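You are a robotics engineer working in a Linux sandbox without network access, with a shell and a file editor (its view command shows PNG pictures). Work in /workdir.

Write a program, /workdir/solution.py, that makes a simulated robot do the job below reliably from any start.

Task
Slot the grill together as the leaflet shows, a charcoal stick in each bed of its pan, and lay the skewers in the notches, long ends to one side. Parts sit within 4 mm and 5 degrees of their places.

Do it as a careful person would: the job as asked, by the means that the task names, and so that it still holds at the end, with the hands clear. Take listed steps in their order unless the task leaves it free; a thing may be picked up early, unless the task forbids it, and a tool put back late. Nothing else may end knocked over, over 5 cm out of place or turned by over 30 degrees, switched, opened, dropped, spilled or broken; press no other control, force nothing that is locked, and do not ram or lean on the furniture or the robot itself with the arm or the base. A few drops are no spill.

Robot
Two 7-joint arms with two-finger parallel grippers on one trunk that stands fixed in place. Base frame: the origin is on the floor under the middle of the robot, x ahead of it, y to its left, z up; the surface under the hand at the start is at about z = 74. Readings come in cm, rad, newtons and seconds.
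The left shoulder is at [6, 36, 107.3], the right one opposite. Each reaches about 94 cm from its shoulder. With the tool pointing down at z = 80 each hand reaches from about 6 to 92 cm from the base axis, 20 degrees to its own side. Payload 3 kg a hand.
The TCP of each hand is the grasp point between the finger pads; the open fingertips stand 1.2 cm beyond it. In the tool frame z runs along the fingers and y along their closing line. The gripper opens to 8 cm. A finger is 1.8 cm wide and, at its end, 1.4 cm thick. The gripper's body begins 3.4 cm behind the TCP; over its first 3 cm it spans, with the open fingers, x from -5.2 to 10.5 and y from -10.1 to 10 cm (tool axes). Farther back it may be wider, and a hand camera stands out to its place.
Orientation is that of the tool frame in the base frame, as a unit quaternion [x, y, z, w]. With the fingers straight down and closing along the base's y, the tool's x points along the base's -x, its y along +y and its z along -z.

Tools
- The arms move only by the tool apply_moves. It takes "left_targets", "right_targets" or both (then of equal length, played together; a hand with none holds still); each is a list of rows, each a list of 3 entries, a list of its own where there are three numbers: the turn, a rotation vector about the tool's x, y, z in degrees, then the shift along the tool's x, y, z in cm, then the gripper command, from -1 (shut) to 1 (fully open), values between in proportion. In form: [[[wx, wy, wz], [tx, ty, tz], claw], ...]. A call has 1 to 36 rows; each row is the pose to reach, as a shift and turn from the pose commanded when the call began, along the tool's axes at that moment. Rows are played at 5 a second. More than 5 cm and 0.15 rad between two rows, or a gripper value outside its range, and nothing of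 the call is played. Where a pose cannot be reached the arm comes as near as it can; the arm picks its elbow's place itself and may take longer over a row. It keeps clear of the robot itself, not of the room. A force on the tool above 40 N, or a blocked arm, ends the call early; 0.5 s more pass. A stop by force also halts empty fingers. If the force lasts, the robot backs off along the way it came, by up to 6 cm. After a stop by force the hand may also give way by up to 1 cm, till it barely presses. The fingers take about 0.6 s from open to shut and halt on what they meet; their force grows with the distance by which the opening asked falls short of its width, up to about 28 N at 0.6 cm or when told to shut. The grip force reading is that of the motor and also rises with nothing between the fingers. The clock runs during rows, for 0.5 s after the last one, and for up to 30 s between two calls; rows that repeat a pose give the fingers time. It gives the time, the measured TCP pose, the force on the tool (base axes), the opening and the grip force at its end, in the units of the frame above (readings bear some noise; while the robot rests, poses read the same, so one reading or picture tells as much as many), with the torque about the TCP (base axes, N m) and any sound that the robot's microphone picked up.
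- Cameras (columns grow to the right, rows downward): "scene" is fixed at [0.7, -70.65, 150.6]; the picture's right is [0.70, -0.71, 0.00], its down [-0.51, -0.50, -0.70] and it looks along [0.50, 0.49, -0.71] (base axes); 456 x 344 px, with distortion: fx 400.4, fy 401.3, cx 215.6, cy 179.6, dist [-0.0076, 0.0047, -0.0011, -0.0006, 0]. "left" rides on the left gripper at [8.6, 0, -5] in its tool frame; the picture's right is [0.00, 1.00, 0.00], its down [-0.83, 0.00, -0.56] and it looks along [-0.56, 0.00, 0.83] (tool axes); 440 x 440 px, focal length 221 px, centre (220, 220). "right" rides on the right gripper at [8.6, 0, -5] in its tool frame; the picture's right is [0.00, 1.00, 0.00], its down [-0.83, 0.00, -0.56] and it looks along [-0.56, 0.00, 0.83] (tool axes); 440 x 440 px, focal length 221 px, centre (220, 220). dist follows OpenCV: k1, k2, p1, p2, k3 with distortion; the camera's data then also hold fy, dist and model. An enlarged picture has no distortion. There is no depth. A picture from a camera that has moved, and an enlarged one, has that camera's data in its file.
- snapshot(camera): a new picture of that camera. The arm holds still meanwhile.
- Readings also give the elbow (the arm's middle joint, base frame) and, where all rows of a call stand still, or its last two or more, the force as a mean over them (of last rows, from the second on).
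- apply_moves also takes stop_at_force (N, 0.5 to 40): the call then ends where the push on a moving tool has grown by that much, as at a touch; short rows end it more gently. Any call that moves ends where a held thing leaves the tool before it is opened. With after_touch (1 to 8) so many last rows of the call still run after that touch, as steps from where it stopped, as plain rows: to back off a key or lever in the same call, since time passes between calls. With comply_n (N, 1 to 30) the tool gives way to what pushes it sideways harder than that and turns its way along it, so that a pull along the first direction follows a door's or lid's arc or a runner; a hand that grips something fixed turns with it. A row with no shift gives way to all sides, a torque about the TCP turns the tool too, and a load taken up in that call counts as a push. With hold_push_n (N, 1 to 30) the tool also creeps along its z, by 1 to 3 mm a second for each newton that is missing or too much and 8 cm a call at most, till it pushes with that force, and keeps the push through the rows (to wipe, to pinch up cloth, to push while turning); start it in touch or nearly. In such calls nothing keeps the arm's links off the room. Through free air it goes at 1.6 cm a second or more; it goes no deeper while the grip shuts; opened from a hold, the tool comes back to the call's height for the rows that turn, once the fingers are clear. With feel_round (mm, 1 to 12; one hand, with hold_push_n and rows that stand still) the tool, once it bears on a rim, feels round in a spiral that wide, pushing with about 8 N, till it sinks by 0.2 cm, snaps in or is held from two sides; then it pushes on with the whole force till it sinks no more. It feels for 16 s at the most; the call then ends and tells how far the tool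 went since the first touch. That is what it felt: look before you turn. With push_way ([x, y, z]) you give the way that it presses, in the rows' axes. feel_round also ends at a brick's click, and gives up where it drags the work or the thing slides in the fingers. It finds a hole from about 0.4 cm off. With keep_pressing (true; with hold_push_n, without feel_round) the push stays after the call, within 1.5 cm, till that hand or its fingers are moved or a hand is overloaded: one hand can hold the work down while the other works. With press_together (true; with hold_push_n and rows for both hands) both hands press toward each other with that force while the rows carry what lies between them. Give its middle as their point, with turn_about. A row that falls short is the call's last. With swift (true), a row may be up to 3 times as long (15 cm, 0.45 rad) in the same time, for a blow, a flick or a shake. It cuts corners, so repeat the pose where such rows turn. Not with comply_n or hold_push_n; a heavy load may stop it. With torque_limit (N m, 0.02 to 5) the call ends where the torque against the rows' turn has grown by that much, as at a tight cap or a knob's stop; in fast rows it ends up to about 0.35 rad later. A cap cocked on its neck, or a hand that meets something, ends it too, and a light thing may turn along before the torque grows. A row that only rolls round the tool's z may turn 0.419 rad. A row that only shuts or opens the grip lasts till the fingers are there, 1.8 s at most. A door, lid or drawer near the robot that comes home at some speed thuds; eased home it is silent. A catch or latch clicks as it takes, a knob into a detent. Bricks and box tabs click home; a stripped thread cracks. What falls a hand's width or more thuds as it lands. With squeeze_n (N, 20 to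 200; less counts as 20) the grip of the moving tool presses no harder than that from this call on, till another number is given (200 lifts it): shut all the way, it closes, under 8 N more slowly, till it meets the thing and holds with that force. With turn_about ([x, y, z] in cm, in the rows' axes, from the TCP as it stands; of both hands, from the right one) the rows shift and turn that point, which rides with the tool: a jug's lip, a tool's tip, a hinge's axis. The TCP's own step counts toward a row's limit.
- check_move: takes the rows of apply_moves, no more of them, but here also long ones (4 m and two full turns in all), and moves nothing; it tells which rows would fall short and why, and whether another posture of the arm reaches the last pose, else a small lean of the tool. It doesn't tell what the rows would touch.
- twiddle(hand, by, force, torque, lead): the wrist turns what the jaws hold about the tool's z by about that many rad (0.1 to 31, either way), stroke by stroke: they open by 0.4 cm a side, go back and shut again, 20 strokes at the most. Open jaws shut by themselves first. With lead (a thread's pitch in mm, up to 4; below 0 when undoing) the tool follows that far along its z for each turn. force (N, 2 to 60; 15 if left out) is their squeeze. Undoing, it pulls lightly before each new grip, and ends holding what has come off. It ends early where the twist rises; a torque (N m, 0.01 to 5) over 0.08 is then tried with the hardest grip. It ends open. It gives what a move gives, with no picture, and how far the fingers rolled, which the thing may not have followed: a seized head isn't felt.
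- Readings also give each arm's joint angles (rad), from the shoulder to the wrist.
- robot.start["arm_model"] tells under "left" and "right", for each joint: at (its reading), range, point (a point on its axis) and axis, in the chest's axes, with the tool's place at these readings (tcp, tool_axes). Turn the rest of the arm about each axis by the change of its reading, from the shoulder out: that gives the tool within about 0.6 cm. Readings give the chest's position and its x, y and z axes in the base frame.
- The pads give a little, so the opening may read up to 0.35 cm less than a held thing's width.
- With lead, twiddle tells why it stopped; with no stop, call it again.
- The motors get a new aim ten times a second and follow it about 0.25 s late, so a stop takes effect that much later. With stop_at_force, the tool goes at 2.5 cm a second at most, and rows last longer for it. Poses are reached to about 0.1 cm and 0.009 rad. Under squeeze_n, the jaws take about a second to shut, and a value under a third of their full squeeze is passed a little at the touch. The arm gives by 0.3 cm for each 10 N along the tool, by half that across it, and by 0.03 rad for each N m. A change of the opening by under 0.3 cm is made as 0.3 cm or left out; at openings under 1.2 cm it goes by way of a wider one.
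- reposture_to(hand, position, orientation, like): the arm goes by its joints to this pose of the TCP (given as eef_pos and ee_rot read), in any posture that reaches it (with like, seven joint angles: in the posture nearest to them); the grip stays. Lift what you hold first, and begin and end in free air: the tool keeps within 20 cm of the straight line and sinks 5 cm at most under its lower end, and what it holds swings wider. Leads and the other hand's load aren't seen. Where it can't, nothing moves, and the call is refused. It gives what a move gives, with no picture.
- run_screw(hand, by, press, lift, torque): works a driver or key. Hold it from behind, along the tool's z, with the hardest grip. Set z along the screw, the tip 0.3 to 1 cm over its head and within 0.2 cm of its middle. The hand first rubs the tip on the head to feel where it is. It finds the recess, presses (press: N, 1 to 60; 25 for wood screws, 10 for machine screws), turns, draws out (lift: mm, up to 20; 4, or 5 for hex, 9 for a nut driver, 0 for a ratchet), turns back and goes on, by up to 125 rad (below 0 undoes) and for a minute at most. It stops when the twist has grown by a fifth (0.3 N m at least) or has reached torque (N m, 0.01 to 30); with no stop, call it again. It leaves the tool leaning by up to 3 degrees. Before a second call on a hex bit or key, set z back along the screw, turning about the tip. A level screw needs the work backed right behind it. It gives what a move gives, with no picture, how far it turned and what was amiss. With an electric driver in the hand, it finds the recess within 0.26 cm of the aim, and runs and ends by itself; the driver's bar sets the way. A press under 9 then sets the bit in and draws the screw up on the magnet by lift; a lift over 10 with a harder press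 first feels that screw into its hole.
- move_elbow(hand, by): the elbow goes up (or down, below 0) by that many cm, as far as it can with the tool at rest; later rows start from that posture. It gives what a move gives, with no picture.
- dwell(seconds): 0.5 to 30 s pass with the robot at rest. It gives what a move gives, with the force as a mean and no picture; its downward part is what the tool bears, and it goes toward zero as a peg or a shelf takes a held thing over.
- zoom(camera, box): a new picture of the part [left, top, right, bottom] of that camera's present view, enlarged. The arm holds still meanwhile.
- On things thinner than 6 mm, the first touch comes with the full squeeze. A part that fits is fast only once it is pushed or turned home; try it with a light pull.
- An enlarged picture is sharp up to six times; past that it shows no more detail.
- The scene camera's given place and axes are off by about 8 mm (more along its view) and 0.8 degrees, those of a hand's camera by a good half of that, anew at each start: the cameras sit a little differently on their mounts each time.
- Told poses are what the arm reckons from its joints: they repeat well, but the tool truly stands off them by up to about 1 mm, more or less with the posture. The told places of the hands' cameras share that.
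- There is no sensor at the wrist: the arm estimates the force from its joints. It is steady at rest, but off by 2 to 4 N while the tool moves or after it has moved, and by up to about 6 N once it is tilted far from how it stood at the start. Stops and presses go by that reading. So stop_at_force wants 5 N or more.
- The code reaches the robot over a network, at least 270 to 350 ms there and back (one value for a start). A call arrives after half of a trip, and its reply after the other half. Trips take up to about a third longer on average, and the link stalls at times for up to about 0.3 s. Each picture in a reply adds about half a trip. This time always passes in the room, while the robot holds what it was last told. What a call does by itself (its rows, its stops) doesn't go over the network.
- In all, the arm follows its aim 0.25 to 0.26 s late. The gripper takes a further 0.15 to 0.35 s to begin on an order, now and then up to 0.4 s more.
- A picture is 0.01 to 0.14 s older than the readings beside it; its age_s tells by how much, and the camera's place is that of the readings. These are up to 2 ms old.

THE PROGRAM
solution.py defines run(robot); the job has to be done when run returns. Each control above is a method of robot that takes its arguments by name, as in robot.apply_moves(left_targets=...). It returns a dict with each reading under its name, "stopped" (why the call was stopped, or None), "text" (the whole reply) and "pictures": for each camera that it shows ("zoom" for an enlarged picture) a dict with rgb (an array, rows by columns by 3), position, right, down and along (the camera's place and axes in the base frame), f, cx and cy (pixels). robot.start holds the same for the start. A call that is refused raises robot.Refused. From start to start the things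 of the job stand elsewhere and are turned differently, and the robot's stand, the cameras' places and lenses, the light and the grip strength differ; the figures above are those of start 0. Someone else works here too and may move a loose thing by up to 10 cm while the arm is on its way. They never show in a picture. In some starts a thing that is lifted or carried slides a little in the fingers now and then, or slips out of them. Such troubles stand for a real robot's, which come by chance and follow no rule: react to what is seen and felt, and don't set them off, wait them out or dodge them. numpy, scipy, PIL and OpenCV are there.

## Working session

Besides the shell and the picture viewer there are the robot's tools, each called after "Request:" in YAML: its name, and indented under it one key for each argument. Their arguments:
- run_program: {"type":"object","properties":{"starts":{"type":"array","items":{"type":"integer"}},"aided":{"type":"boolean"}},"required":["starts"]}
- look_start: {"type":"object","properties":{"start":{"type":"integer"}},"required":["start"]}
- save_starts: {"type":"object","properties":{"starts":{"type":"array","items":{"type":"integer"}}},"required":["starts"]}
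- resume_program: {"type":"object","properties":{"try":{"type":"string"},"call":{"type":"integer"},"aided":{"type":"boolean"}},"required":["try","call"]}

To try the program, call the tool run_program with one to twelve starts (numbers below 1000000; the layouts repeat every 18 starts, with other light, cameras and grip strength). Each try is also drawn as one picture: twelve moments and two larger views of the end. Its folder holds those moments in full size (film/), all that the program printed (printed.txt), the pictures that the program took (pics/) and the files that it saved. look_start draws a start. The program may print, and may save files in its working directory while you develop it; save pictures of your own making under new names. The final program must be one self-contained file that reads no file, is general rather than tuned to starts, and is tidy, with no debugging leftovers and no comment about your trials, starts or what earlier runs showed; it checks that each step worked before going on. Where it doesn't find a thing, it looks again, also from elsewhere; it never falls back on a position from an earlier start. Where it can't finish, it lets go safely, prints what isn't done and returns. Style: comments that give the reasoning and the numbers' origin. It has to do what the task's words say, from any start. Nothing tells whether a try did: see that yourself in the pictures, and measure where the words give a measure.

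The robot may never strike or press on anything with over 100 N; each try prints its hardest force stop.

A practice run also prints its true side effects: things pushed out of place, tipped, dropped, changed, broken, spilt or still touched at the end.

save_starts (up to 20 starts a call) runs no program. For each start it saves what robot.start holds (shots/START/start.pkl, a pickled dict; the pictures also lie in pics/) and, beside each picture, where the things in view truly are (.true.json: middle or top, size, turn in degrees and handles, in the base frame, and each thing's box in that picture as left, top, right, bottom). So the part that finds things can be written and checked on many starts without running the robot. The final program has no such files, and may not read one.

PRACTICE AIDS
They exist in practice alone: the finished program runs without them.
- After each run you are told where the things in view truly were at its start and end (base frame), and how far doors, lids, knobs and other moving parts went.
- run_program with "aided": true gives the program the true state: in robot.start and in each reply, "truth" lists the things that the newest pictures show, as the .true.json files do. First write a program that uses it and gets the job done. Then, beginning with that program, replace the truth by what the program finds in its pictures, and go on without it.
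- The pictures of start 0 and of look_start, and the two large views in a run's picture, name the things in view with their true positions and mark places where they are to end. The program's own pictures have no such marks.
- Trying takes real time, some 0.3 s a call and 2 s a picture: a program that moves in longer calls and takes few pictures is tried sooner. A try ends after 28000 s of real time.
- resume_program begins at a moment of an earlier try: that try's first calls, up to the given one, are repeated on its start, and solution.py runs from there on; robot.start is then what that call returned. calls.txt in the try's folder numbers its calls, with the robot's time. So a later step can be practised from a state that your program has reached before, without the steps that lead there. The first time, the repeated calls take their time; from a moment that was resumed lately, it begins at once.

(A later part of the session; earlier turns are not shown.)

View /workdir/pics/m0.png

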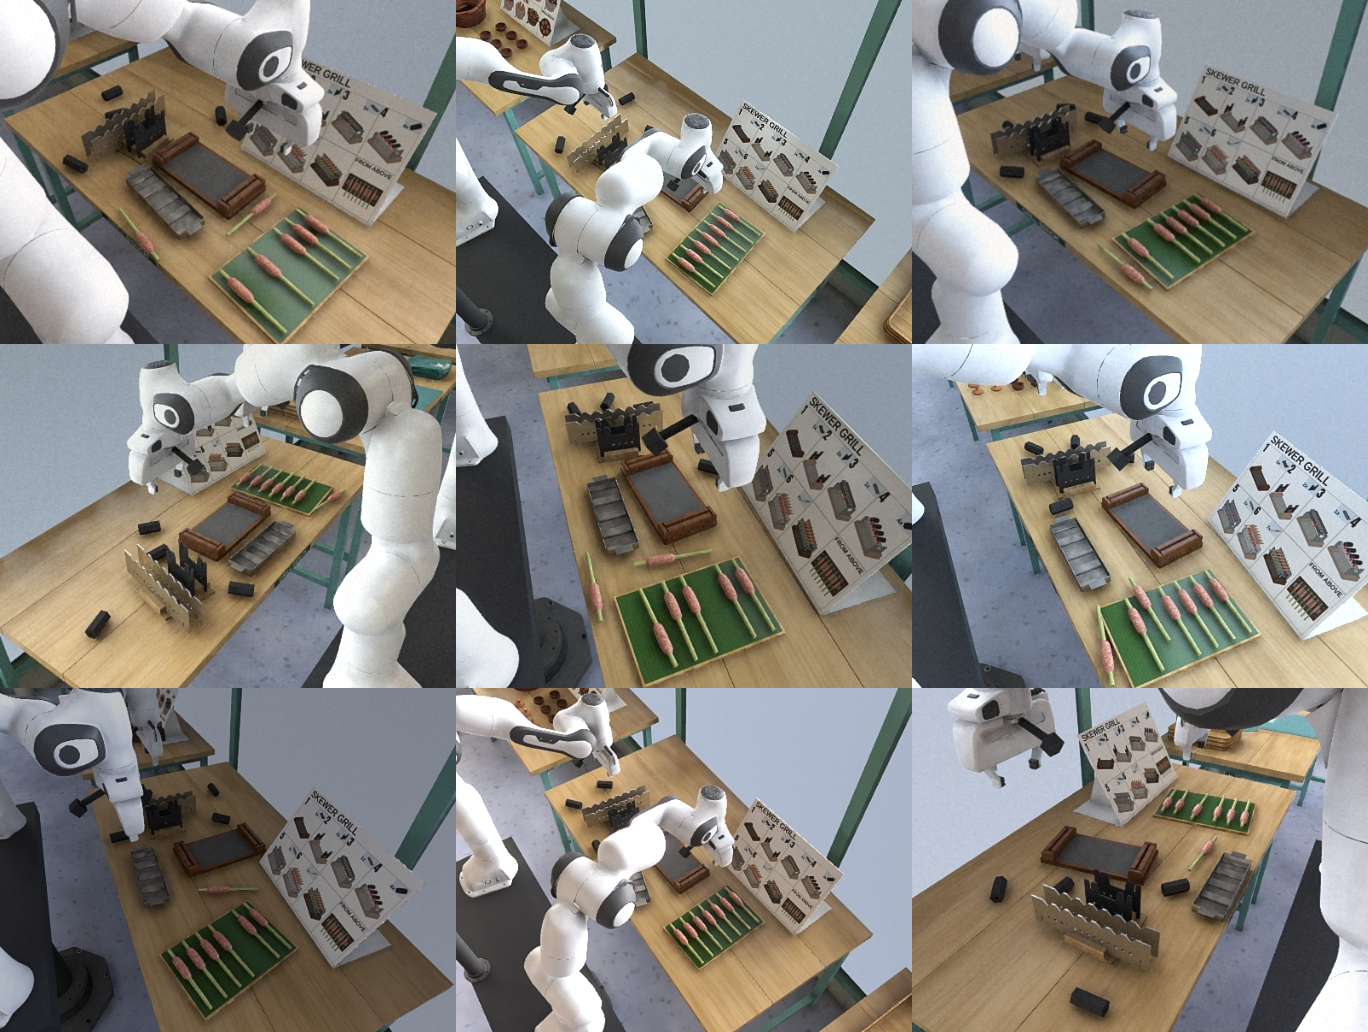

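View /workdir/pics/m1.png

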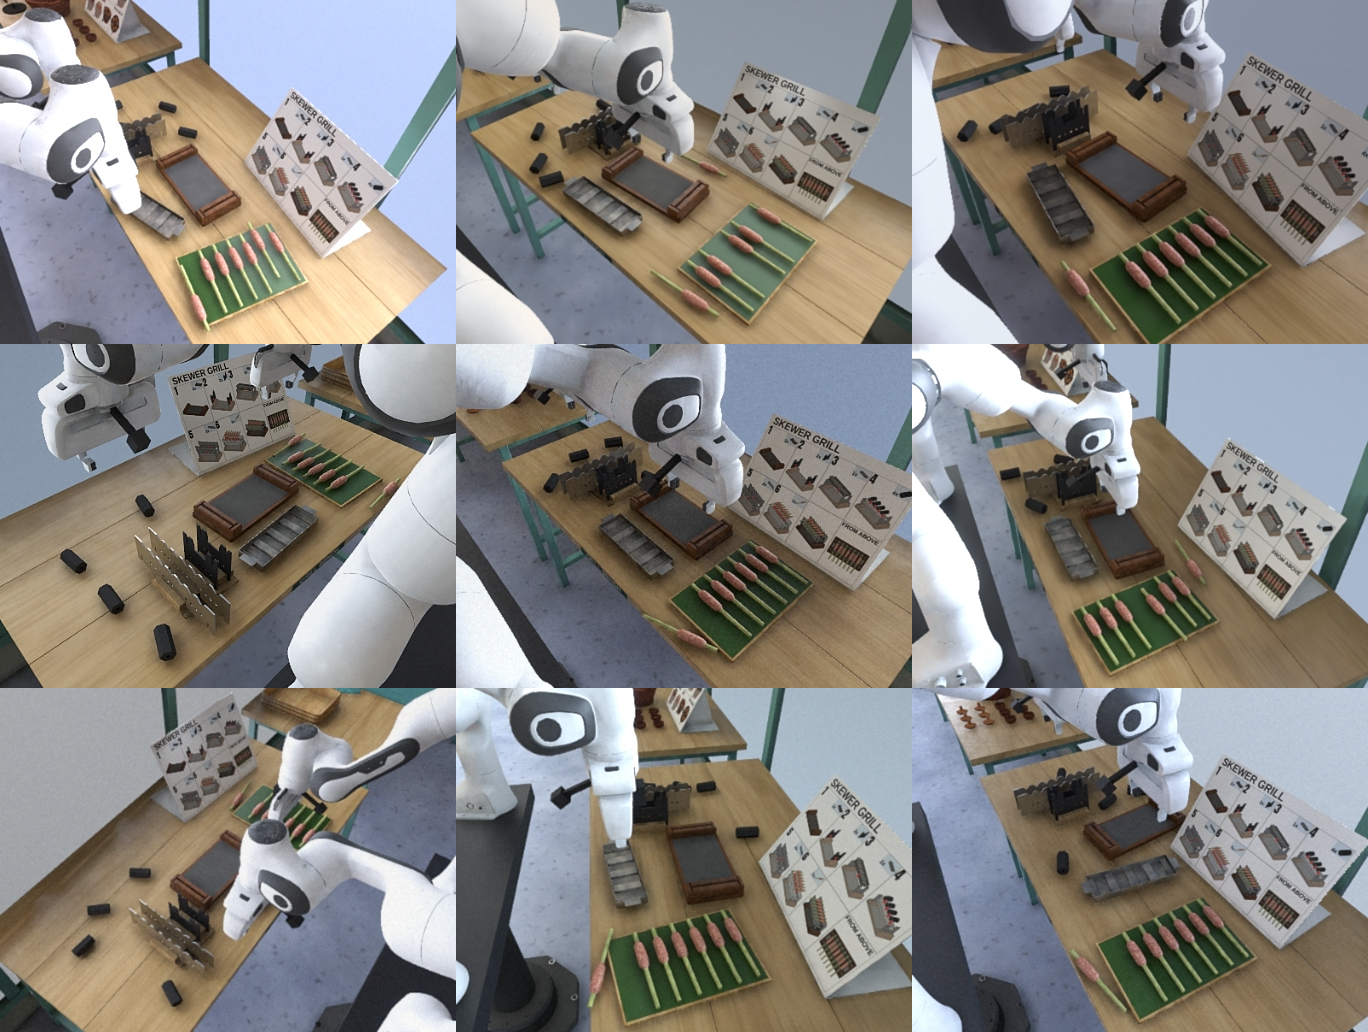

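```bash
cd /workdir; sed -n 120,320p dev/tab.txt | sed 's/\[3.5, 6.6, 3.0\]//; s/\[2.2, 18.7, 2.2\]//; s/\[27.6, 8.0, 2.4\]//;s/\[0.3, 12.0, 10.0\]//;s/\[29.0, 0.3, 7.6\]//;s/\[30.0, 15.0, 4.0\]//'
```

```text
== start 7 L [54.39, 29.71, 108.63] R [66.03, -18.86, 102.51] cam [  5.91 -92.34 229.02] chest [0.01, 0.0, 107.28]
    charcoal pan [47.6, 3.1, 75.2]  75.0 0 
    charcoal stick [43.2, 22.8, 75.5]  173.0 0 
    charcoal stick [45.6, 49.7, 75.5]  39.0 0 
    charcoal stick [62.3, 52.5, 75.5]  53.0 0 
    charcoal stick [81.5, 12.2, 75.5]  66.0 0 
    grill base [65.5, 2.4, 76.0]  -87.0 0 
    grill end plate [58.6, 25.8, 79.8]  -95.0 0 
    grill end plate [58.9, 29.8, 79.8]  -95.0 0 
    notched side plate [59.3, 33.8, 78.6]  -5.0 0 
    notched side plate [59.6, 37.8, 78.6]  -5.0 0 
    pork skewer [49.2, -31.8, 76.1]  4.0 0 
    pork skewer [53.5, -31.5, 76.1]  4.0 0 
    pork skewer [57.8, -31.3, 76.1]  4.0 0 
    pork skewer [62.1, -31.0, 76.1]  4.0 0 
    pork skewer [66.4, -30.7, 76.1]  4.0 0 
    pork skewer [70.6, -30.4, 76.1]  4.0 0 
== start 8 L [67.24, 16.39, 109.18] R [50.86, -29.75, 101.72] cam [ 15.18  62.57 138.37] chest [-0.0, -0.01, 107.31]
    charcoal pan [33.0, -13.6, 75.2]  -88.0 0 
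    charcoal stick [42.7, 31.6, 75.5]  -85.0 0 
    charcoal stick [42.9, -5.8, 75.5]  -40.0 0 
    charcoal stick [67.1, 9.4, 75.5]  177.0 0 
    charcoal stick [80.3, 17.5, 75.5]  38.0 0 
    grill base [67.0, -7.7, 76.0]  -169.0 0 
    grill end plate [51.4, 11.8, 79.8]  -89.0 0 
    grill end plate [51.5, 7.8, 79.8]  -89.0 0 
    notched side plate [51.3, 19.8, 78.6]  1.0 0 
    notched side plate [51.4, 15.8, 78.6]  1.0 0 
    pork skewer [38.7, -50.5, 76.1]  9.0 0 
    pork skewer [42.5, -23.8, 75.1]  178.0 0 
    pork skewer [43.0, -49.8, 76.1]  9.0 0 
    pork skewer [47.2, -49.1, 76.1]  9.0 0 
    pork skewer [53.4, -47.3, 76.1]  5.0 0 
    pork skewer [60.0, -47.1, 76.1]  9.0 0 
== start 9 L [51.2, 25.85, 100.25] R [47.84, -8.17, 105.96] cam [ 40.39 -55.63 162.04] chest [-0.01, -0.01, 107.28]
    charcoal pan [56.8, 4.4, 75.2]  -70.0 0 
    charcoal stick [64.8, 44.7, 75.5]  -134.0 0 
    charcoal stick [68.5, 55.9, 75.5]  -87.0 0 
    charcoal stick [85.4, 26.7, 75.5]  38.0 0 
    charcoal stick [86.4, 43.7, 75.5]  -148.0 0 
    grill base [75.5, 5.0, 76.0]  -90.0 0 
    grill end plate [63.4, 24.7, 79.8]  -97.0 0 
    grill end plate [63.8, 28.7, 79.8]  -97.0 0 
    notched side plate [64.3, 32.7, 78.6]  -7.0 0 
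    notched side plate [64.8, 36.6, 78.6]  -7.0 0 
    pork skewer [54.3, -26.8, 76.1]  170.0 0 
    pork skewer [60.6, -25.8, 76.1]  -11.0 0 
    pork skewer [64.8, -26.6, 76.1]  -11.0 0 
    pork skewer [69.0, -27.4, 76.1]  -11.0 0 
    pork skewer [73.2, -28.3, 76.1]  -11.0 0 
    pork skewer [77.7, -26.3, 76.1]  -12.0 0 
== start 10 L [54.29, 23.6, 98.41] R [50.57, -23.35, 102.99] cam [  5.67 -71.11 153.42] chest [-0.02, 0.01, 107.3]
    charcoal pan [47.2, -5.9, 75.2]  -87.0 0 
    charcoal stick [43.3, 12.6, 75.5]  -109.0 0 
    charcoal stick [44.8, 21.7, 75.5]  124.0 0 
    charcoal stick [53.7, 36.6, 75.5]  133.0 0 
    charcoal stick [79.9, 32.8, 75.5]  177.0 0 
    grill base [63.6, -10.2, 76.0]  -85.0 0 
    grill end plate [68.0, 10.2, 79.8]  -94.0 0 
    grill end plate [68.3, 14.2, 79.8]  -94.0 0 
    notched side plate [68.6, 18.2, 78.6]  -4.0 0 
    notched side plate [68.9, 22.2, 78.6]  -4.0 0 
    pork skewer [42.7, -40.7, 75.1]  -174.0 0 
    pork skewer [49.2, -45.6, 76.1]  0.0 0 
    pork skewer [53.5, -45.6, 76.1]  0.0 0 
    pork skewer [62.1, -45.5, 76.1]  0.0 0 
    pork skewer [66.4, -45.5, 76.1]  0.0 0 
    pork skewer [79.7, -14.4, 75.1]  -173.0 0 
== start 11 L [57.96, 30.11, 99.6] R [60.44, -14.36, 100.91] cam [  9.83 -65.78 144.42] chest [0.01, -0.0, 107.3]
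    charcoal pan [40.0, 0.6, 75.2]  80.0 0 
    charcoal stick [33.8, 41.1, 75.5]  134.0 0 
    charcoal stick [42.8, 38.3, 75.5]  110.0 0 
    charcoal stick [53.1, 38.5, 75.5]  99.0 0 
    charcoal stick [66.2, 44.2, 75.5]  -118.0 0 
    grill base [58.1, -1.1, 76.0]  -85.0 0 
    grill end plate [55.0, 22.7, 79.8]  -89.0 0 
    grill end plate [55.1, 18.7, 79.8]  -89.0 0 
    notched side plate [54.9, 26.7, 78.6]  1.0 0 
    notched side plate [54.9, 30.7, 78.6]  1.0 0 
    pork skewer [31.3, -24.7, 75.1]  -1.0 0 
    pork skewer [41.4, -30.9, 76.1]  -2.0 0 
    pork skewer [45.7, -31.0, 76.1]  -2.0 0 
    pork skewer [50.0, -31.2, 76.1]  -2.0 0 
    pork skewer [54.2, -31.3, 76.1]  -2.0 0 
    pork skewer [58.5, -31.5, 76.1]  -2.0 0 
== start 12 L [54.03, 41.45, 109.36] R [60.97, -13.02, 102.04] cam [ -1.23  68.   147.45] chest [-0.01, 0.0, 107.32]
    charcoal pan [39.9, 6.8, 75.2]  -87.0 0 
    charcoal stick [36.1, 47.6, 75.5]  -116.0 0 
    charcoal stick [52.8, 49.8, 75.5]  85.0 0 
    charcoal stick [68.7, 50.4, 75.5]  95.0 0 
    charcoal stick [73.7, 25.5, 75.5]  76.0 0 
    grill base [55.5, 2.5, 76.0]  -88.0 0 
    grill end plate [44.4, 26.2, 79.8]  -93.0 0 
    grill end plate [44.6, 30.2, 79.8]  -93.0 0 
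    notched side plate [44.8, 34.2, 78.6]  -3.0 0 
    notched side plate [45.0, 38.2, 78.6]  -3.0 0 
    pork skewer [30.3, -29.7, 75.1]  4.0 180 
    pork skewer [41.9, -26.1, 76.1]  -3.0 0 
    pork skewer [46.2, -26.3, 76.1]  -3.0 0 
    pork skewer [50.5, -26.5, 76.1]  -3.0 0 
    pork skewer [54.8, -26.8, 76.1]  -3.0 0 
    pork skewer [59.1, -27.0, 76.1]  -3.0 0 
== start 13 L [52.87, 10.4, 104.09] R [48.73, -36.46, 106.66] cam [ 10.86 -76.01 151.42] chest [-0.01, -0.01, 107.31]
    charcoal pan [49.0, -15.0, 75.2]  -90.0 0 
    charcoal stick [45.2, 25.1, 75.5]  -51.0 0 
    charcoal stick [60.3, 32.9, 75.5]  77.0 0 
    charcoal stick [71.2, 5.2, 75.5]  12.0 0 
    charcoal stick [74.7, 32.0, 75.5]  -116.0 0 
    grill base [65.5, -15.0, 76.0]  -90.0 0 
    grill end plate [60.0, 6.0, 79.8]  -90.0 0 
    grill end plate [60.0, 10.0, 79.8]  -90.0 0 
    notched side plate [60.0, 14.0, 78.6]  0.0 0 
    notched side plate [60.0, 18.0, 78.6]  0.0 0 
    pork skewer [40.1, -42.9, 75.1]  20.0 180 
    pork skewer [50.9, -45.2, 76.1]  0.0 0 
    pork skewer [55.2, -45.2, 76.1]  0.0 0 
    pork skewer [59.5, -45.2, 76.1]  0.0 0 
    pork skewer [63.8, -45.2, 76.1]  0.0 0 
    pork skewer [68.1, -45.2, 76.1]  0.0 0 
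== start 14 L [59.24, 23.52, 105.57] R [46.81, -23.14, 99.64] cam [  12.7  -108.9   168.02] chest [-0.01, 0.02, 107.28]
    charcoal pan [39.0, -9.7, 75.2]  -89.0 0 
    charcoal stick [32.0, 33.7, 75.5]  89.0 0 
    charcoal stick [35.3, 12.6, 75.5]  -146.0 0 
    charcoal stick [51.7, 34.6, 75.5]  47.0 0 
    charcoal stick [72.1, 27.1, 75.5]  -33.0 0 
    grill base [54.1, -11.2, 76.0]  -91.0 0 
    grill end plate [49.0, 10.4, 79.8]  -90.0 0 
    grill end plate [49.0, 14.4, 79.8]  -90.0 0 
    notched side plate [49.0, 18.4, 78.6]  0.0 0 
    notched side plate [49.0, 22.4, 78.6]  0.0 0 
    pork skewer [35.0, -42.2, 76.1]  6.0 0 
    pork skewer [39.3, -41.8, 76.1]  6.0 0 
    pork skewer [43.6, -41.4, 76.1]  6.0 0 
    pork skewer [51.9, -42.6, 76.1]  8.0 0 
    pork skewer [56.4, -40.1, 76.1]  6.0 0 
    pork skewer [67.6, -28.5, 75.1]  176.0 0 
== start 15 L [44.74, 27.07, 107.93] R [58.39, -13.91, 98.6] cam [ 22.12  75.94 195.55] chest [0.0, 0.01, 107.29]
    charcoal pan [55.7, 0.4, 75.2]  -106.0 0 
    charcoal stick [58.2, 43.8, 75.5]  65.0 0 
    charcoal stick [88.3, 47.8, 75.5]  -2.0 0 
    charcoal stick [92.6, 18.0, 75.5]  123.0 0 
    charcoal stick [93.6, 36.2, 75.5]  133.0 0 
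    grill base [73.3, 1.8, 76.0]  -94.0 0 
    grill end plate [67.3, 21.9, 79.8]  -94.0 0 
    grill end plate [67.6, 25.9, 79.8]  -94.0 0 
    notched side plate [67.9, 29.9, 78.6]  -4.0 0 
    notched side plate [68.2, 33.9, 78.6]  -4.0 0 
    pork skewer [54.9, -31.6, 76.1]  -2.0 0 
    pork skewer [59.2, -31.7, 76.1]  -2.0 0 
    pork skewer [63.5, -31.9, 76.1]  -2.0 0 
    pork skewer [67.8, -32.0, 76.1]  -2.0 0 
    pork skewer [72.1, -32.1, 76.1]  -2.0 0 
    pork skewer [76.4, -32.3, 76.1]  -2.0 0 
== start 16 L [49.87, 20.63, 99.07] R [47.67, -25.94, 103.11] cam [ 48.57 -83.08 142.85] chest [0.01, -0.0, 107.29]
    charcoal pan [47.2, -7.7, 75.2]  97.0 0 
    charcoal stick [58.5, 36.0, 75.5]  73.0 0 
    charcoal stick [71.1, 33.7, 75.5]  45.0 0 
    charcoal stick [80.0, 32.8, 75.5]  97.0 0 
    charcoal stick [85.8, 3.5, 75.5]  86.0 0 
    grill base [69.2, -6.7, 76.0]  -88.0 0 
    grill end plate [56.8, 12.7, 79.8]  -91.0 0 
    grill end plate [56.8, 16.7, 79.8]  -91.0 0 
    notched side plate [56.9, 20.7, 78.6]  -1.0 0 
    notched side plate [56.9, 24.7, 78.6]  -1.0 0 
    pork skewer [40.6, -36.5, 75.3]  74.0 90 
    pork skewer [49.7, -39.2, 76.1]  9.0 0 
    pork skewer [53.9, -38.6, 76.1]  9.0 0 
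    pork skewer [58.2, -37.9, 76.1]  9.0 0 
    pork skewer [62.5, -37.3, 76.1]  9.0 0 
    pork skewer [66.7, -36.6, 76.1]  9.0 0 
== start 17 L [60.2, 25.43, 101.43] R [61.45, -26.39, 104.89] cam [ 28.06 -77.67 147.51] chest [-0.0, 0.01, 107.31]
    charcoal pan [62.3, -18.9, 75.2]  172.0 0 
    charcoal stick [47.9, -4.6, 75.5]  -21.0 0 
    charcoal stick [64.8, 38.6, 75.5]  154.0 0 
    charcoal stick [72.4, 15.7, 75.5]  117.0 0 
    charcoal stick [84.6, 16.8, 75.5]  55.0 0 
    grill base [74.2, -0.3, 76.0]  -174.0 0 
    grill end plate [59.3, 19.3, 79.8]  -89.0 0 
    grill end plate [59.4, 15.3, 79.8]  -89.0 0 
    notched side plate [59.1, 27.3, 78.6]  1.0 0 
    notched side plate [59.2, 23.3, 78.6]  1.0 0 
    pork skewer [40.8, -41.2, 75.1]  13.0 45 
    pork skewer [51.1, -43.6, 76.1]  -1.0 0 
    pork skewer [55.4, -43.6, 76.1]  -1.0 0 
    pork skewer [59.7, -43.7, 76.1]  -1.0 0 
    pork skewer [64.0, -43.8, 76.1]  -1.0 0 
    pork skewer [68.3, -43.9, 76.1]  -1.0 0 
```

```bash
cd /workdir; cat > dev/lib0.py <<'E'
import numpy as np, pickle, json
from scipy.spatial.transform import Rotation as Rot
from PIL import Image

def down(yaw=0.0, pitch=0.0):
    """yaw 0: closing along y, camera on the robot's side. pitch>0 tilts the fingers toward the camera side (camera looks more straight down)"""
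    R0=np.diag([-1.,1,-1])
    return Rot.from_euler('z',yaw,degrees=True).as_matrix()@R0@Rot.from_euler('y',pitch,degrees=True).as_matrix()

class Arms:
    def __init__(s,robot):
        s.r=robot; s.last=robot.start; s.claw={'left':1.,'right':1.}
    def pose(s,h):
        return np.array(s.last[h+'_eef_pos'],float), Rot.from_quat(s.last[h+'_ee_rot']).as_matrix()
    def rows(s,h,p,R,claw,step=4.5,astep=0.14):
        p0,R0=s.pose(h)
        d=R0.T@(np.array(p,float)-p0); w=Rot.from_matrix(R0.T@R).as_rotvec()
        n=max(1,int(np.ceil(max(np.linalg.norm(d)/step,np.linalg.norm(w)/astep))))
        return [[list(np.degrees(w*k/n)),list(d*k/n),claw] for k in range(1,n+1)]
    def go(s,h,p,R=None,claw=None,step=4.5,**kw):
        if R is None: R=s.pose(h)[1]
        if claw is not None: s.claw[h]=claw
        while True:
            rows=s.rows(h,p,R,s.claw[h],step)
            s.last=s.r.apply_moves(**{h+'_targets':rows[:36]},**kw)
            if len(rows)<=36 or s.last['stopped']: break
        q,Q=s.pose(h)
        print('go',h,np.round(p,2),'err',np.round(q-np.array(p),2),round(np.degrees(Rot.from_matrix(Q.T@R).magnitude()),2),s.last['stopped'],'F',s.last[h+'_contact_force'],'open',s.last[h+'_opening'],'t',s.last['time'],list(s.last.get('pictures',{})))
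        return s.last
E
cat dev/lib0.py > solution.py; cat >> solution.py <<'E'
def run(robot):
    A=Arms(robot)
    print([m for m in dir(robot) if not m.startswith('_')])
    print(robot.start.keys())
    A.go('left',[55,35,105],down(0))
    print(A.last['text'])
    A.go('right',[68,-25,103],down(0,-25))
    r=robot.snapshot(camera='right'); print(r['text'])
    for i in range(2):
        for j in range(2):
            r=robot.zoom(camera='right',box=[60+160*i,80+110*j,220+160*i,240+110*j])
    print(r['text'], {k:(v if k!='rgb' else v.shape) for k,v in r['pictures']['zoom'].items()})
    A.go('right',[45,-40,105],down(0))
    r=robot.snapshot(camera='scene')
    for b in ([240,50,340,130],[320,80,430,160],[230,100,330,180],[300,130,410,230]):
        r=robot.zoom(camera='scene',box=b)
    print(r['text'], {k:(v if k!='rgb' else v.shape) for k,v in r['pictures']['zoom'].items()})
E
```

```text
(no output)
```

Request:
run_program:
  starts: [0]
  aided: true

```text
start 0: the program ran to its end; ended at 12 s after 13 calls; force stops 0; side effects: none; picture: runs/003_start0/film.png
truly, at the start (base frame, cm): grill base middle [55.5, -15.0, 76.0], turned -90.0 degrees; grill end plate middle [51.7, 8.4, 79.8], turned -83.0 degrees; notched side plate middle [50.7, 16.3, 78.6], turned 7.0 degrees; grill end plate middle [52.2, 4.4, 79.8], turned -83.0 degrees; notched side plate middle [51.2, 12.3, 78.6], turned 7.0 degrees; charcoal pan middle [40.6, -14.1, 75.2], turned -96.0 degrees; charcoal stick middle [32.0, 13.5, 75.5], turned 11.0 degrees; charcoal stick middle [60.0, 35.5, 75.5], turned -92.0 degrees; charcoal stick middle [53.6, 24.1, 75.5], turned -108.0 degrees; charcoal stick middle [76.9, 0.3, 75.5], turned 138.0 degrees;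 pork skewer middle [35.0, -48.5, 76.1], turned -3.0 degrees; pork skewer middle [53.4, -33.1, 75.1], turned -90.0 degrees; pork skewer middle [43.5, -49.0, 76.1], turned -3.0 degrees; pork skewer middle [29.6, -17.8, 75.1], turned 171.0 degrees; pork skewer middle [52.1, -49.5, 76.1], turned -3.0 degrees; pork skewer middle [56.4, -49.7, 76.1], turned -3.0 degrees
truly, at the end (base frame, cm): grill base middle [55.5, -15.0, 76.0], turned -90.0 degrees; grill end plate middle [51.7, 8.4, 79.8], turned -83.0 degrees; notched side plate middle [50.7, 16.3, 78.6], turned 7.0 degrees; grill end plate middle [52.2, 4.4, 79.8], turned -83.0 degrees; notched side plate middle [51.2, 12.3, 78.6], turned 7.0 degrees; charcoal pan middle [40.6, -14.1, 75.2], turned -96.0 degrees; charcoal stick middle [32.0, 13.5, 75.5], turned 11.0 degrees; charcoal stick middle [60.0, 35.5, 75.5], turned -92.0 degrees; charcoal stick middle [53.6, 24.1, 75.5], turned -108.0 degrees; charcoal stick middle [76.9, 0.3, 75.5], turned 138.0 degrees; pork skewer middle [35.0, -48.5, 76.1], turned -3.0 degrees; pork skewer middle [53.4, -33.1, 75.1], turned -90.0 degrees; pork skewer middle [43.5, -49.0, 76.1], turned -3.0 degrees; pork skewer middle [29.6, -17.8, 75.1], turned 171.0 degrees; pork skewer middle [52.1, -49.5, 76.1], turned -3.0 degrees; pork skewer middle [56.4, -49.7, 76.1], turned -3.0 degrees
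['Refused', 'start']
dict_keys(['stopped', 'text', 'time', 'left_eef_pos', 'left_ee_rot', 'left_contact_force', 'left_torque', 'left_opening', 'left_gripper_force', 'left_joint angles', 'left_elbow', 'right_eef_pos', 'right_ee_rot', 'right_contact_force', 'right_torque', 'right_opening', 'right_gripper_force', 'right_joint angles', 'right_elbow', 'chest position', 'chest axes', 'truth', 'pictures', 'arm_model'])
go left [ 55  35 105] err [ 0.06 -0.06  0.01] 0.11 None F [0.8, -0.1, 0.8] open 8.01 t 3.1 []
time: 3.1
left_eef_pos: [55.06, 34.94, 105.01]
left_ee_rot: [0.0, 1.0, -0.001, 0.0]
left_contact_force: [0.8, -0.1, 0.8]
left_torque: [0.04, 0.09, 0.14]
left_opening: 8.01
left_gripper_force: 0.0
left_joint angles: [0.152, -0.147, -0.127, 2.293, -0.021, 0.991, 0.037]
left_elbow: [9.59, 36.51, 139.79]
right_eef_pos: [51.77, -35.54, 101.9]
right_ee_rot: [-0.001, 1.0, 0.0, 0.0]
right_contact_force: [0.4, 0.3, 0.2]
right_torque: [-0.12, 0.08, 0.04]
right_opening: 8.01
right_gripper_force: 0.1
right_joint angles: [0.014, -0.202, -0.003, 2.442, -0.002, 0.902, 0.01]
right_elbow: [7.71, -36.0, 139.89]
left joints allow a turn about the tool's z of: [3.665, -2.094]
chest position: [0.01, 0.01, 107.29]
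chest axes: [[1.0, 0.0, 0.0], [0.0, 1.0, 0.0], [0.0, 0.0, 1.0]]
go right [ 68 -25 103] err [ 0.03  0.03 -0.01] 0.24 None F [1.5, 0.8, 1.1] open 8.01 t 5.0 []
taken
2.75 times; it has an f, cx and cy of its own {'position': array([ 58.06, -25.06, 103.98]), 'right': array([ 0.0015,  1.    , -0.0014]), 'down': array([5.134e-01, 5.000e-04, 8.582e-01]), 'along': array([ 0.8582, -0.002 , -0.5134]), 'f': 608.8, 'cx': 0.0, 'cy': 82.5, 'age_s': 0.041, 'rgb': (440, 440, 3)}
go right [ 45 -40 105] err [-0.01 -0.05 -0.1 ] 0.47 None F [2.1, 2.1, -0.3] open 8.01 t 9.7 []
3.47 times; it has an f, cx and cy of its own {'position': array([  0.7 , -70.65, 150.6 ]), 'right': array([ 0.7014, -0.7128,  0.    ]), 'down': array([-0.5077, -0.4995, -0.702 ]), 'along': array([ 0.5004,  0.4923, -0.7122]), 'f': 1388.2, 'cx': -256.4, 'cy': 171.5, 'age_s': 0.117, 'rgb': (347, 456, 3)}
```

```bash
cd /workdir; ls -R runs/003_start0; cat runs/003_start0/calls.txt; cat > dev/mont.py <<'E'
import sys,glob
from PIL import Image
out=sys.argv[1]; cols=int(sys.argv[2]); fs=sys.argv[3:]
ims=[Image.open(f).convert('RGB') for f in fs]
w=max(i.width for i in ims); h=max(i.height for i in ims)
W=Image.new('RGB',(w*cols,h*((len(ims)+cols-1)//cols)))
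for k,i in enumerate(ims): W.paste(i,(w*(k%cols),h*(k//cols)))
W.save(out)
E
python3 dev/mont.py pics/a.png 3 runs/003_start0/pics/*zoom*.png
```

```text
runs/003_start0:
calls.txt
film
film.png
pics
printed.txt
solution.py

runs/003_start0/film:
00_0s.png
01_0s.png
02_5s.png
03_5s.png
04_5s.png
05_5s.png
06_10s.png
07_10s.png
08_10s.png
09_10s.png
10_12s.png
11_12s.png

runs/003_start0/pics:
000_left.json
000_left.png
000_right.json
000_right.png
000_scene.json
000_scene.png
004_right.json
004_right.png
005_zoom.json
005_zoom.png
006_zoom.json
006_zoom.png
007_zoom.json
007_zoom.png
008_zoom.json
008_zoom.png
010_scene.json
010_scene.png
011_zoom.json
011_zoom.png
012_zoom.json
012_zoom.png
013_zoom.json
013_zoom.png
014_zoom.json
014_zoom.png
1 3.1 s apply_moves
2 5.0 s apply_moves
3 5.4 s snapshot
4 5.9 s zoom
5 6.3 s zoom
6 6.8 s zoom
7 7.3 s zoom
8 9.7 s apply_moves
9 10.1 s snapshot
10 10.5 s zoom
11 11.0 s zoom
12 11.5 s zoom
13 12.0 s zoom
```

View /workdir/pics/a.png

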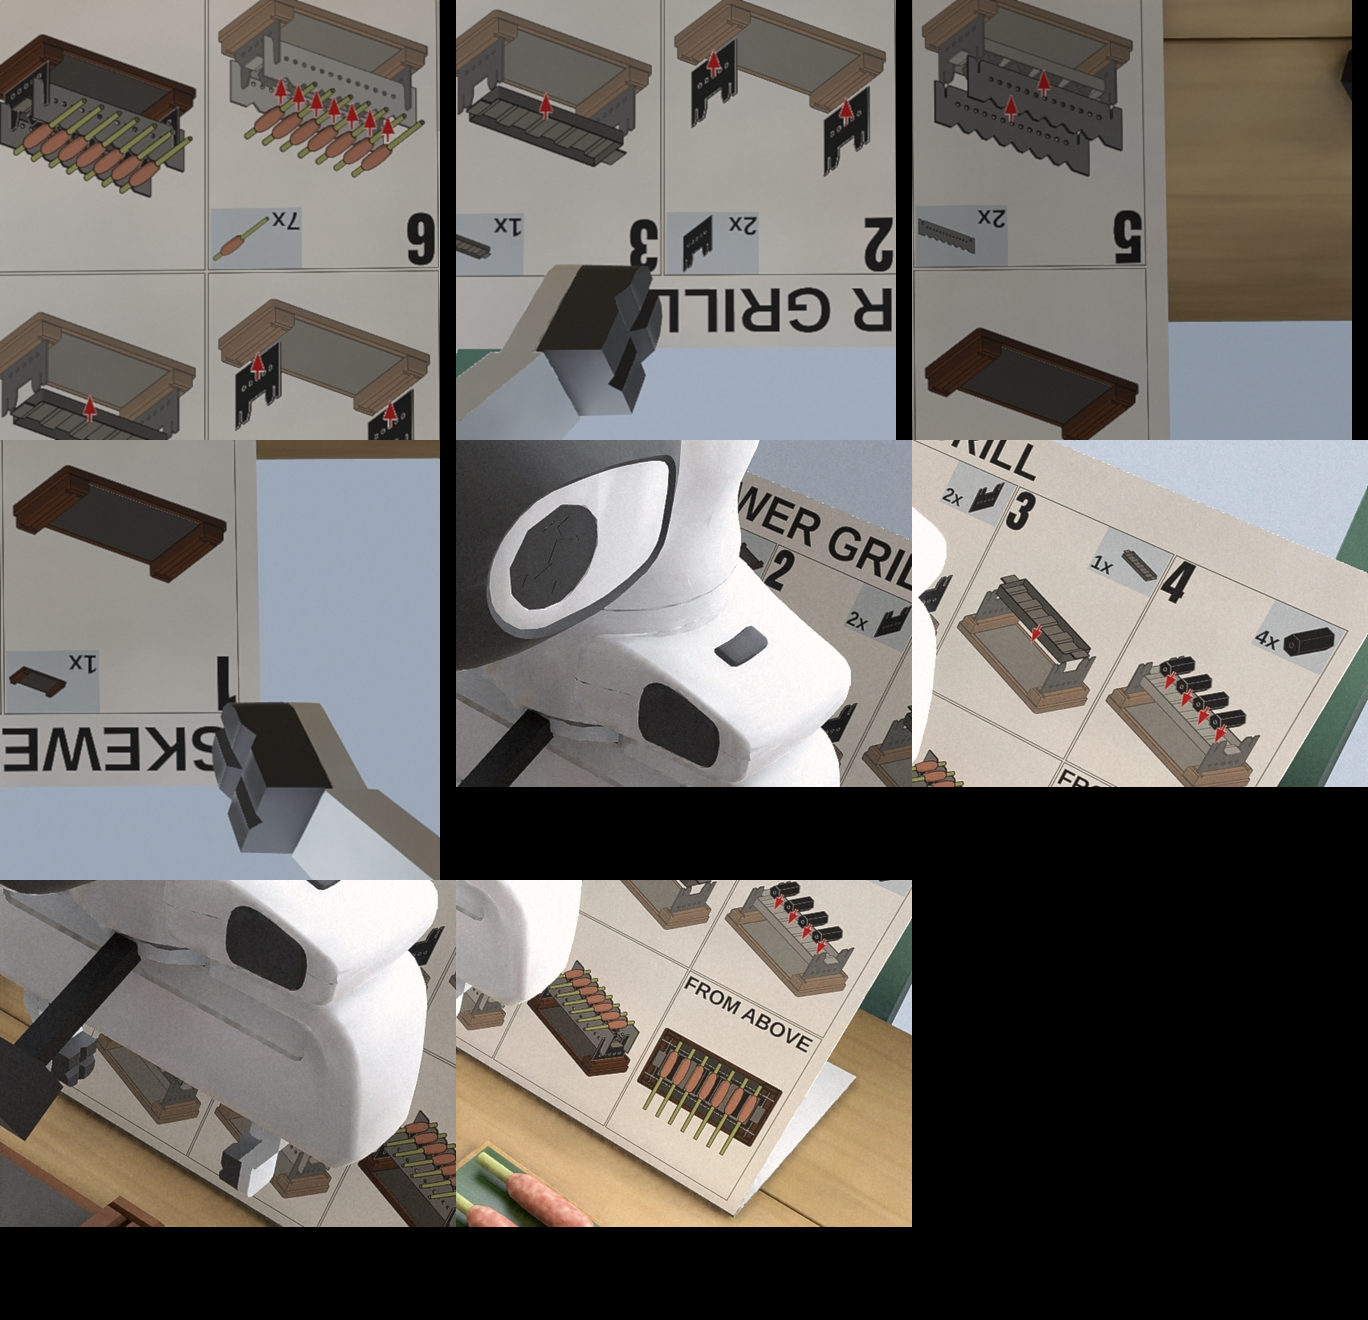

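View /workdir/runs/003_start0/film.png

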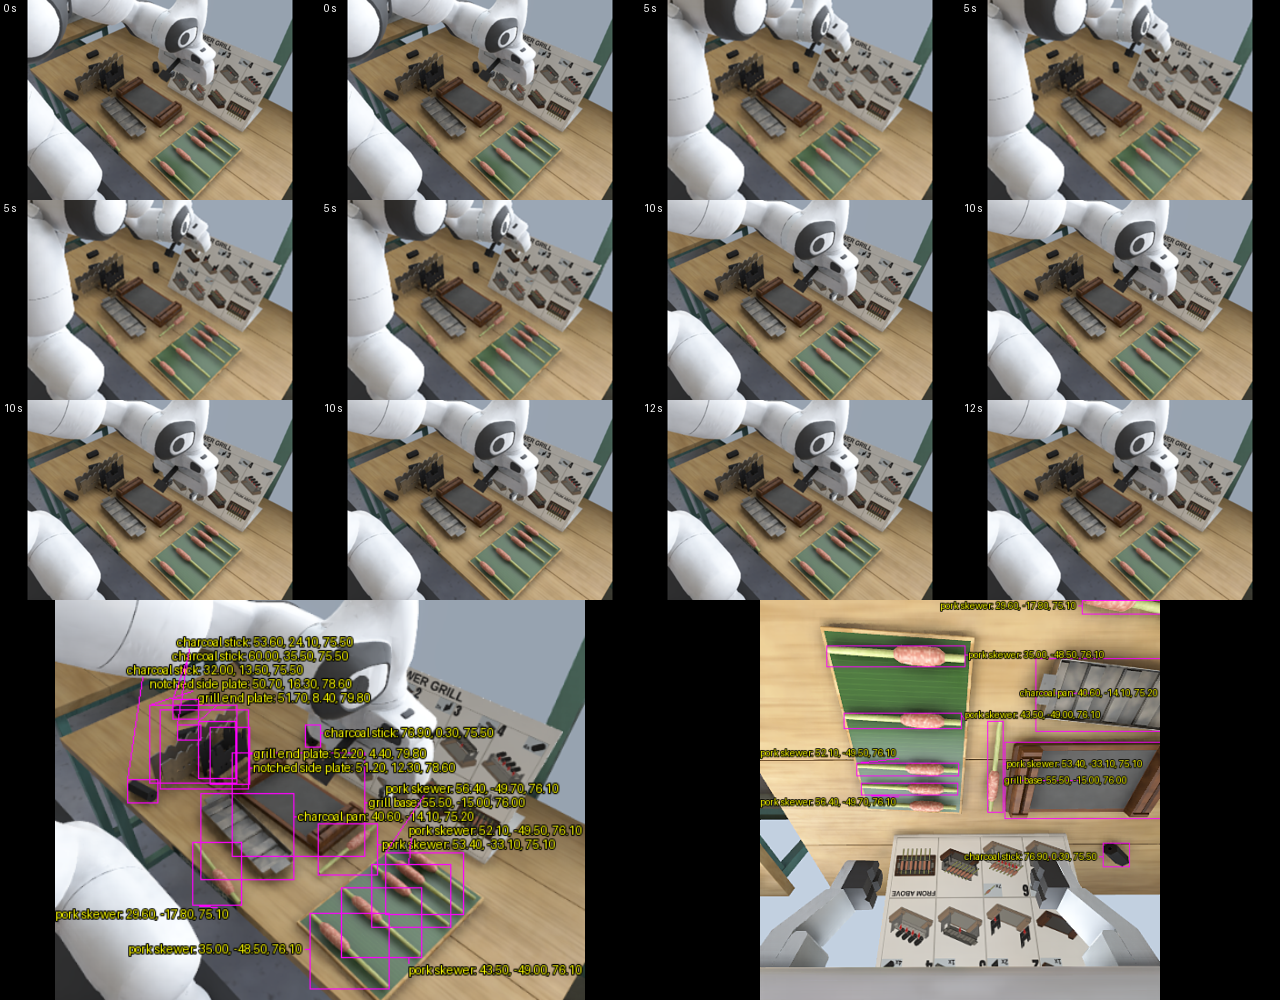

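```bash
cd /workdir; python3 - <<'E'
import pickle
for s in range(18):
    d=pickle.load(open(f'shots/{s}/start.pkl','rb'))
    print(s,[(c,p['rgb'].shape[:2],p['f'],p['cx'],p['cy'],p.get('model')) for c,p in d['pictures'].items()])
    import numpy as np
    from scipy.spatial.transform import Rotation as Rot
    for h in('left','right'):
        R=Rot.from_quat(d[h+'_ee_rot']).as_matrix();p=d['pictures'][h]
        print('    ',np.round(R.T@(p['position']-d[h+'_eef_pos']),2),np.round(R.T@p['along'],4),np.round(R.T@p['right'],4),end='')
    print()
E
cat dev/lib0.py > solution.py; cat >> solution.py <<'E'
CAM=np.array([8.6,0,-5.]); ALONG=np.array([-0.5621,0,0.8271])
def look(A,h,target,dist,yaw,pitch,boxes):
    R=down(yaw,pitch)
    p=np.array(target)-R@ALONG*dist-R@CAM
    A.go(h,p,R)
    A.r.snapshot(camera=h)
    for b in boxes: A.r.zoom(camera=h,box=b)
def B(n,cx=220,cy=220): return [cx-n/2,cy-n/2,cx+n/2,cy+n/2]
def run(robot):
    A=Arms(robot)
    A.go('left',[50,40,108],down(0))
    A.go('right',[50,-25,105],down(0))
    # base
    look(A,'right',[55.5,-15,77],27,0,34,[])
    look(A,'right',[55.5,-27,78],18,0,34,[B(220),B(74,220,160)])
    look(A,'right',[55.5,-27,77],20,0,-5,[B(220),B(74,220,190)])
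    look(A,'right',[55.5,-27,77],22,-90,-5,[B(220)])
    A.go('right',[50,-25,100],down(0))
    # pan
    look(A,'right',[40.6,-14.1,75],22,0,34,[B(300),B(140,120,220)])
    look(A,'right',[40.6,-14.1,75],24,0,0,[B(300),B(140,120,220)])
    look(A,'right',[39.3,-26,75],20,90,-10,[B(200)])
    A.go('right',[50,-20,100],down(90))
    # end plate from the right
    look(A,'right',[52.2,4.4,80],26,97,-25,[B(160),B(74,190,240)])
    A.go('right',[45,-25,102],down(0))
    # skewers
    look(A,'right',[43.5,-49,76],20,0,34,[B(260)])
    look(A,'right',[35,-48.5,76],24,0,-10,[B(260)])
    A.go('right',[45,-40,105],down(0))
    # side plate from the left
    look(A,'left',[50.7,16.3,79],28,-83,-25,[B(280),B(110,130,220),B(110)])
    A.go('left',[50,30,105],down(0))
    look(A,'left',[51.5,10,82],22,7,34,[B(300)])
    look(A,'left',[51.5,10,79],30,7,-15,[B(200)])
    look(A,'left',[60,35.5,75.5],20,0,0,[B(100)])
    look(A,'left',[60,35.5,75.5],20,0,34,[B(100)])
E
```

```text
0 [('scene', (344, 456), 400.4, 215.6, 179.6, 'radial'), ('right', (440, 440), 221.4, 220.0, 220.0, None), ('left', (440, 440), 221.4, 220.0, 220.0, None)]
     [ 8.66 -0.01 -4.99] [-5.626e-01 -3.000e-04  8.268e-01] [-4.e-04  1.e+00  2.e-04]     [ 8.62 -0.06 -5.09] [-0.5621 -0.0015  0.8271] [-9.0e-04  1.0e+00  1.4e-03]
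1 [('scene', (344, 456), 482.4, 215.6, 179.6, 'radial'), ('right', (440, 440), 221.4, 220.0, 220.0, None), ('left', (440, 440), 221.4, 220.0, 220.0, None)]
     [ 8.59  0.01 -5.02] [-0.5613 -0.0012  0.8276] [-2.2e-03  1.0e+00 -1.0e-04]     [ 8.57  0.08 -5.11] [-5.622e-01 -7.000e-04  8.271e-01] [-1.3e-03  1.0e+00 -1.0e-04]
2 [('scene', (344, 456), 482.4, 215.6, 179.6, 'radial'), ('right', (440, 440), 221.4, 220.0, 220.0, None), ('left', (440, 440), 221.4, 220.0, 220.0, None)]
     [ 8.6   0.02 -5.01] [-5.624e-01  4.000e-04  8.269e-01] [-1.e-04  1.e+00 -6.e-04]     [ 8.51  0.07 -5.03] [-5.622e-01  1.000e-04  8.270e-01] [-9.e-04  1.e+00 -6.e-04]
3 [('scene', (344, 456), 482.4, 215.6, 179.6, 'radial'), ('right', (440, 440), 221.4, 220.0, 220.0, None), ('left', (440, 440), 221.4, 220.0, 220.0, None)]
     [ 8.63 -0.01 -5.01] [-5.618e-01  5.000e-04  8.273e-01] [-9.0e-04  1.0e+00 -1.2e-03]     [ 8.69 -0.04 -5.08] [-0.562   0.0012  0.8271] [ 7.e-04  1.e+00 -9.e-04]
4 [('scene', (344, 456), 401.3, 215.6, 179.6, 'radial'), ('right', (440, 440), 221.4, 220.0, 220.0, None), ('left', (440, 440), 221.4, 220.0, 220.0, None)]
     [ 8.65 -0.01 -5.02] [-0.5643  0.0016  0.8256] [ 3.0e-04  1.0e+00 -1.7e-03]     [ 8.6  -0.06 -5.1 ] [-0.5639  0.0011  0.8259] [-8.0e-04  1.0e+00 -1.7e-03]
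5 [('scene', (344, 456), 377.6, 215.6, 179.6, 'radial'), ('right', (440, 440), 221.4, 220.0, 220.0, None), ('left', (440, 440), 221.4, 220.0, 220.0, None)]
     [ 8.6  -0.01 -5.03] [-5.619e-01  2.000e-04  8.272e-01] [ 2.e-04  1.e+00 -2.e-04]     [ 8.54  0.02 -5.11] [-5.633e-01 -2.000e-04  8.263e-01] [-2.e-04  1.e+00  1.e-04]
6 [('scene', (344, 456), 315.8, 215.6, 179.6, 'radial'), ('right', (440, 440), 221.4, 220.0, 220.0, None), ('left', (440, 440), 221.4, 220.0, 220.0, None)]
     [ 8.64 -0.02 -5.03] [-5.617e-01  4.000e-04  8.273e-01] [1.5e-03 1.0e+00 6.0e-04]     [ 8.61 -0.03 -5.09] [-5.631e-01  7.000e-04  8.264e-01] [ 6.e-04  1.e+00 -4.e-04]
7 [('scene', (344, 456), 482.4, 215.6, 179.6, 'radial'), ('right', (440, 440), 221.4, 220.0, 220.0, None), ('left', (440, 440), 221.4, 220.0, 220.0, None)]
     [ 8.66  0.01 -5.04] [-0.5617 -0.0009  0.8274] [-2.6e-03  1.0e+00 -5.0e-04]     [ 8.68 -0.07 -5.09] [-5.622e-01  1.000e-04  8.270e-01] [-0.002   1.     -0.0016]
8 [('scene', (344, 456), 380.2, 215.6, 179.6, 'radial'), ('right', (440, 440), 221.4, 220.0, 220.0, None), ('left', (440, 440), 221.4, 220.0, 220.0, None)]
     [ 8.62 -0.   -5.04] [-0.5631 -0.0013  0.8264] [-6.0e-04  1.0e+00  1.2e-03]     [ 8.59 -0.05 -5.09] [-0.5624 -0.0019  0.8269] [-7.0e-04  1.0e+00  1.8e-03]
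9 [('scene', (344, 456), 342.2, 215.6, 179.6, 'radial'), ('right', (440, 440), 221.4, 220.0, 220.0, None), ('left', (440, 440), 221.4, 220.0, 220.0, None)]
     [ 8.61 -0.04 -5.01] [-5.617e-01 -6.000e-04  8.273e-01] [-2.e-04  1.e+00  5.e-04]     [ 8.69 -0.04 -5.  ] [-5.616e-01 -8.000e-04  8.274e-01] [4.0e-04 1.0e+00 1.3e-03]
10 [('scene', (344, 456), 383.5, 215.6, 179.6, 'radial'), ('right', (440, 440), 221.4, 220.0, 220.0, None), ('left', (440, 440), 221.4, 220.0, 220.0, None)]
     [ 8.57 -0.02 -5.  ] [-0.5619  0.0016  0.8271] [ 2.3e-03  1.0e+00 -4.0e-04]     [ 8.57  0.05 -5.09] [-5.615e-01  6.000e-04  8.273e-01] [ 7.e-04  1.e+00 -3.e-04]
11 [('scene', (344, 456), 420.3, 215.6, 179.6, 'radial'), ('right', (440, 440), 221.4, 220.0, 220.0, None), ('left', (440, 440), 221.4, 220.0, 220.0, None)]
     [ 8.65  0.02 -5.01] [-0.563   0.0013  0.8265] [ 7.e-04  1.e+00 -1.e-03]     [ 8.66 -0.02 -5.09] [-5.619e-01  5.000e-04  8.272e-01] [ 5.e-04  1.e+00 -3.e-04]
12 [('scene', (344, 456), 396.1, 215.6, 179.6, 'radial'), ('right', (440, 440), 221.4, 220.0, 220.0, None), ('left', (440, 440), 221.4, 220.0, 220.0, None)]
     [ 8.59 -0.05 -5.03] [-5.629e-01  5.000e-04  8.266e-01] [-0.0013  1.     -0.0014]     [ 8.56 -0.05 -5.1 ] [-0.5626  0.0009  0.8268] [-3.0e-04  1.0e+00 -1.3e-03]
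13 [('scene', (344, 456), 373.2, 215.6, 179.6, 'radial'), ('right', (440, 440), 221.4, 220.0, 220.0, None), ('left', (440, 440), 221.4, 220.0, 220.0, None)]
     [ 8.58 -0.01 -5.02] [-5.618e-01  1.000e-04  8.272e-01] [-3.e-04  1.e+00 -3.e-04]     [ 8.53  0.04 -5.11] [-5.613e-01  1.000e-04  8.276e-01] [-3.e-04  1.e+00 -3.e-04]
14 [('scene', (344, 456), 482.4, 215.6, 179.6, 'radial'), ('right', (440, 440), 221.4, 220.0, 220.0, None), ('left', (440, 440), 221.4, 220.0, 220.0, None)]
     [ 8.59  0.04 -4.97] [-0.5601  0.0023  0.8284] [ 0.0012  1.     -0.0019]     [ 8.71 -0.01 -5.12] [-0.5616  0.0017  0.8274] [ 6.0e-04  1.0e+00 -1.6e-03]
15 [('scene', (344, 456), 453.6, 215.6, 179.6, 'radial'), ('right', (440, 440), 221.4, 220.0, 220.0, None), ('left', (440, 440), 221.4, 220.0, 220.0, None)]
     [ 8.6   0.05 -4.99] [-0.5612  0.0014  0.8277] [-2.0e-04  1.0e+00 -1.9e-03]     [ 8.62  0.08 -5.03] [-5.619e-01  7.000e-04  8.272e-01] [-2.e-04  1.e+00 -1.e-03]
16 [('scene', (344, 456), 371.9, 215.6, 179.6, 'radial'), ('right', (440, 440), 221.4, 220.0, 220.0, None), ('left', (440, 440), 221.4, 220.0, 220.0, None)]
     [ 8.65 -0.04 -5.03] [-5.633e-01  8.000e-04  8.263e-01] [ 0.0014  1.     -0.    ]     [ 8.64 -0.06 -5.07] [-5.643e-01  6.000e-04  8.256e-01] [1.2e-03 1.0e+00 1.0e-04]
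17 [('scene', (344, 456), 365.8, 215.6, 179.6, 'radial'), ('right', (440, 440), 221.4, 220.0, 220.0, None), ('left', (440, 440), 221.4, 220.0, 220.0, None)]
     [ 8.59  0.   -5.  ] [-5.619e-01 -5.000e-04  8.272e-01] [-3.e-04  1.e+00  3.e-04]     [ 8.6   0.05 -5.08] [-5.620e-01 -2.000e-04  8.271e-01] [1.e-04 1.e+00 2.e-04]
```

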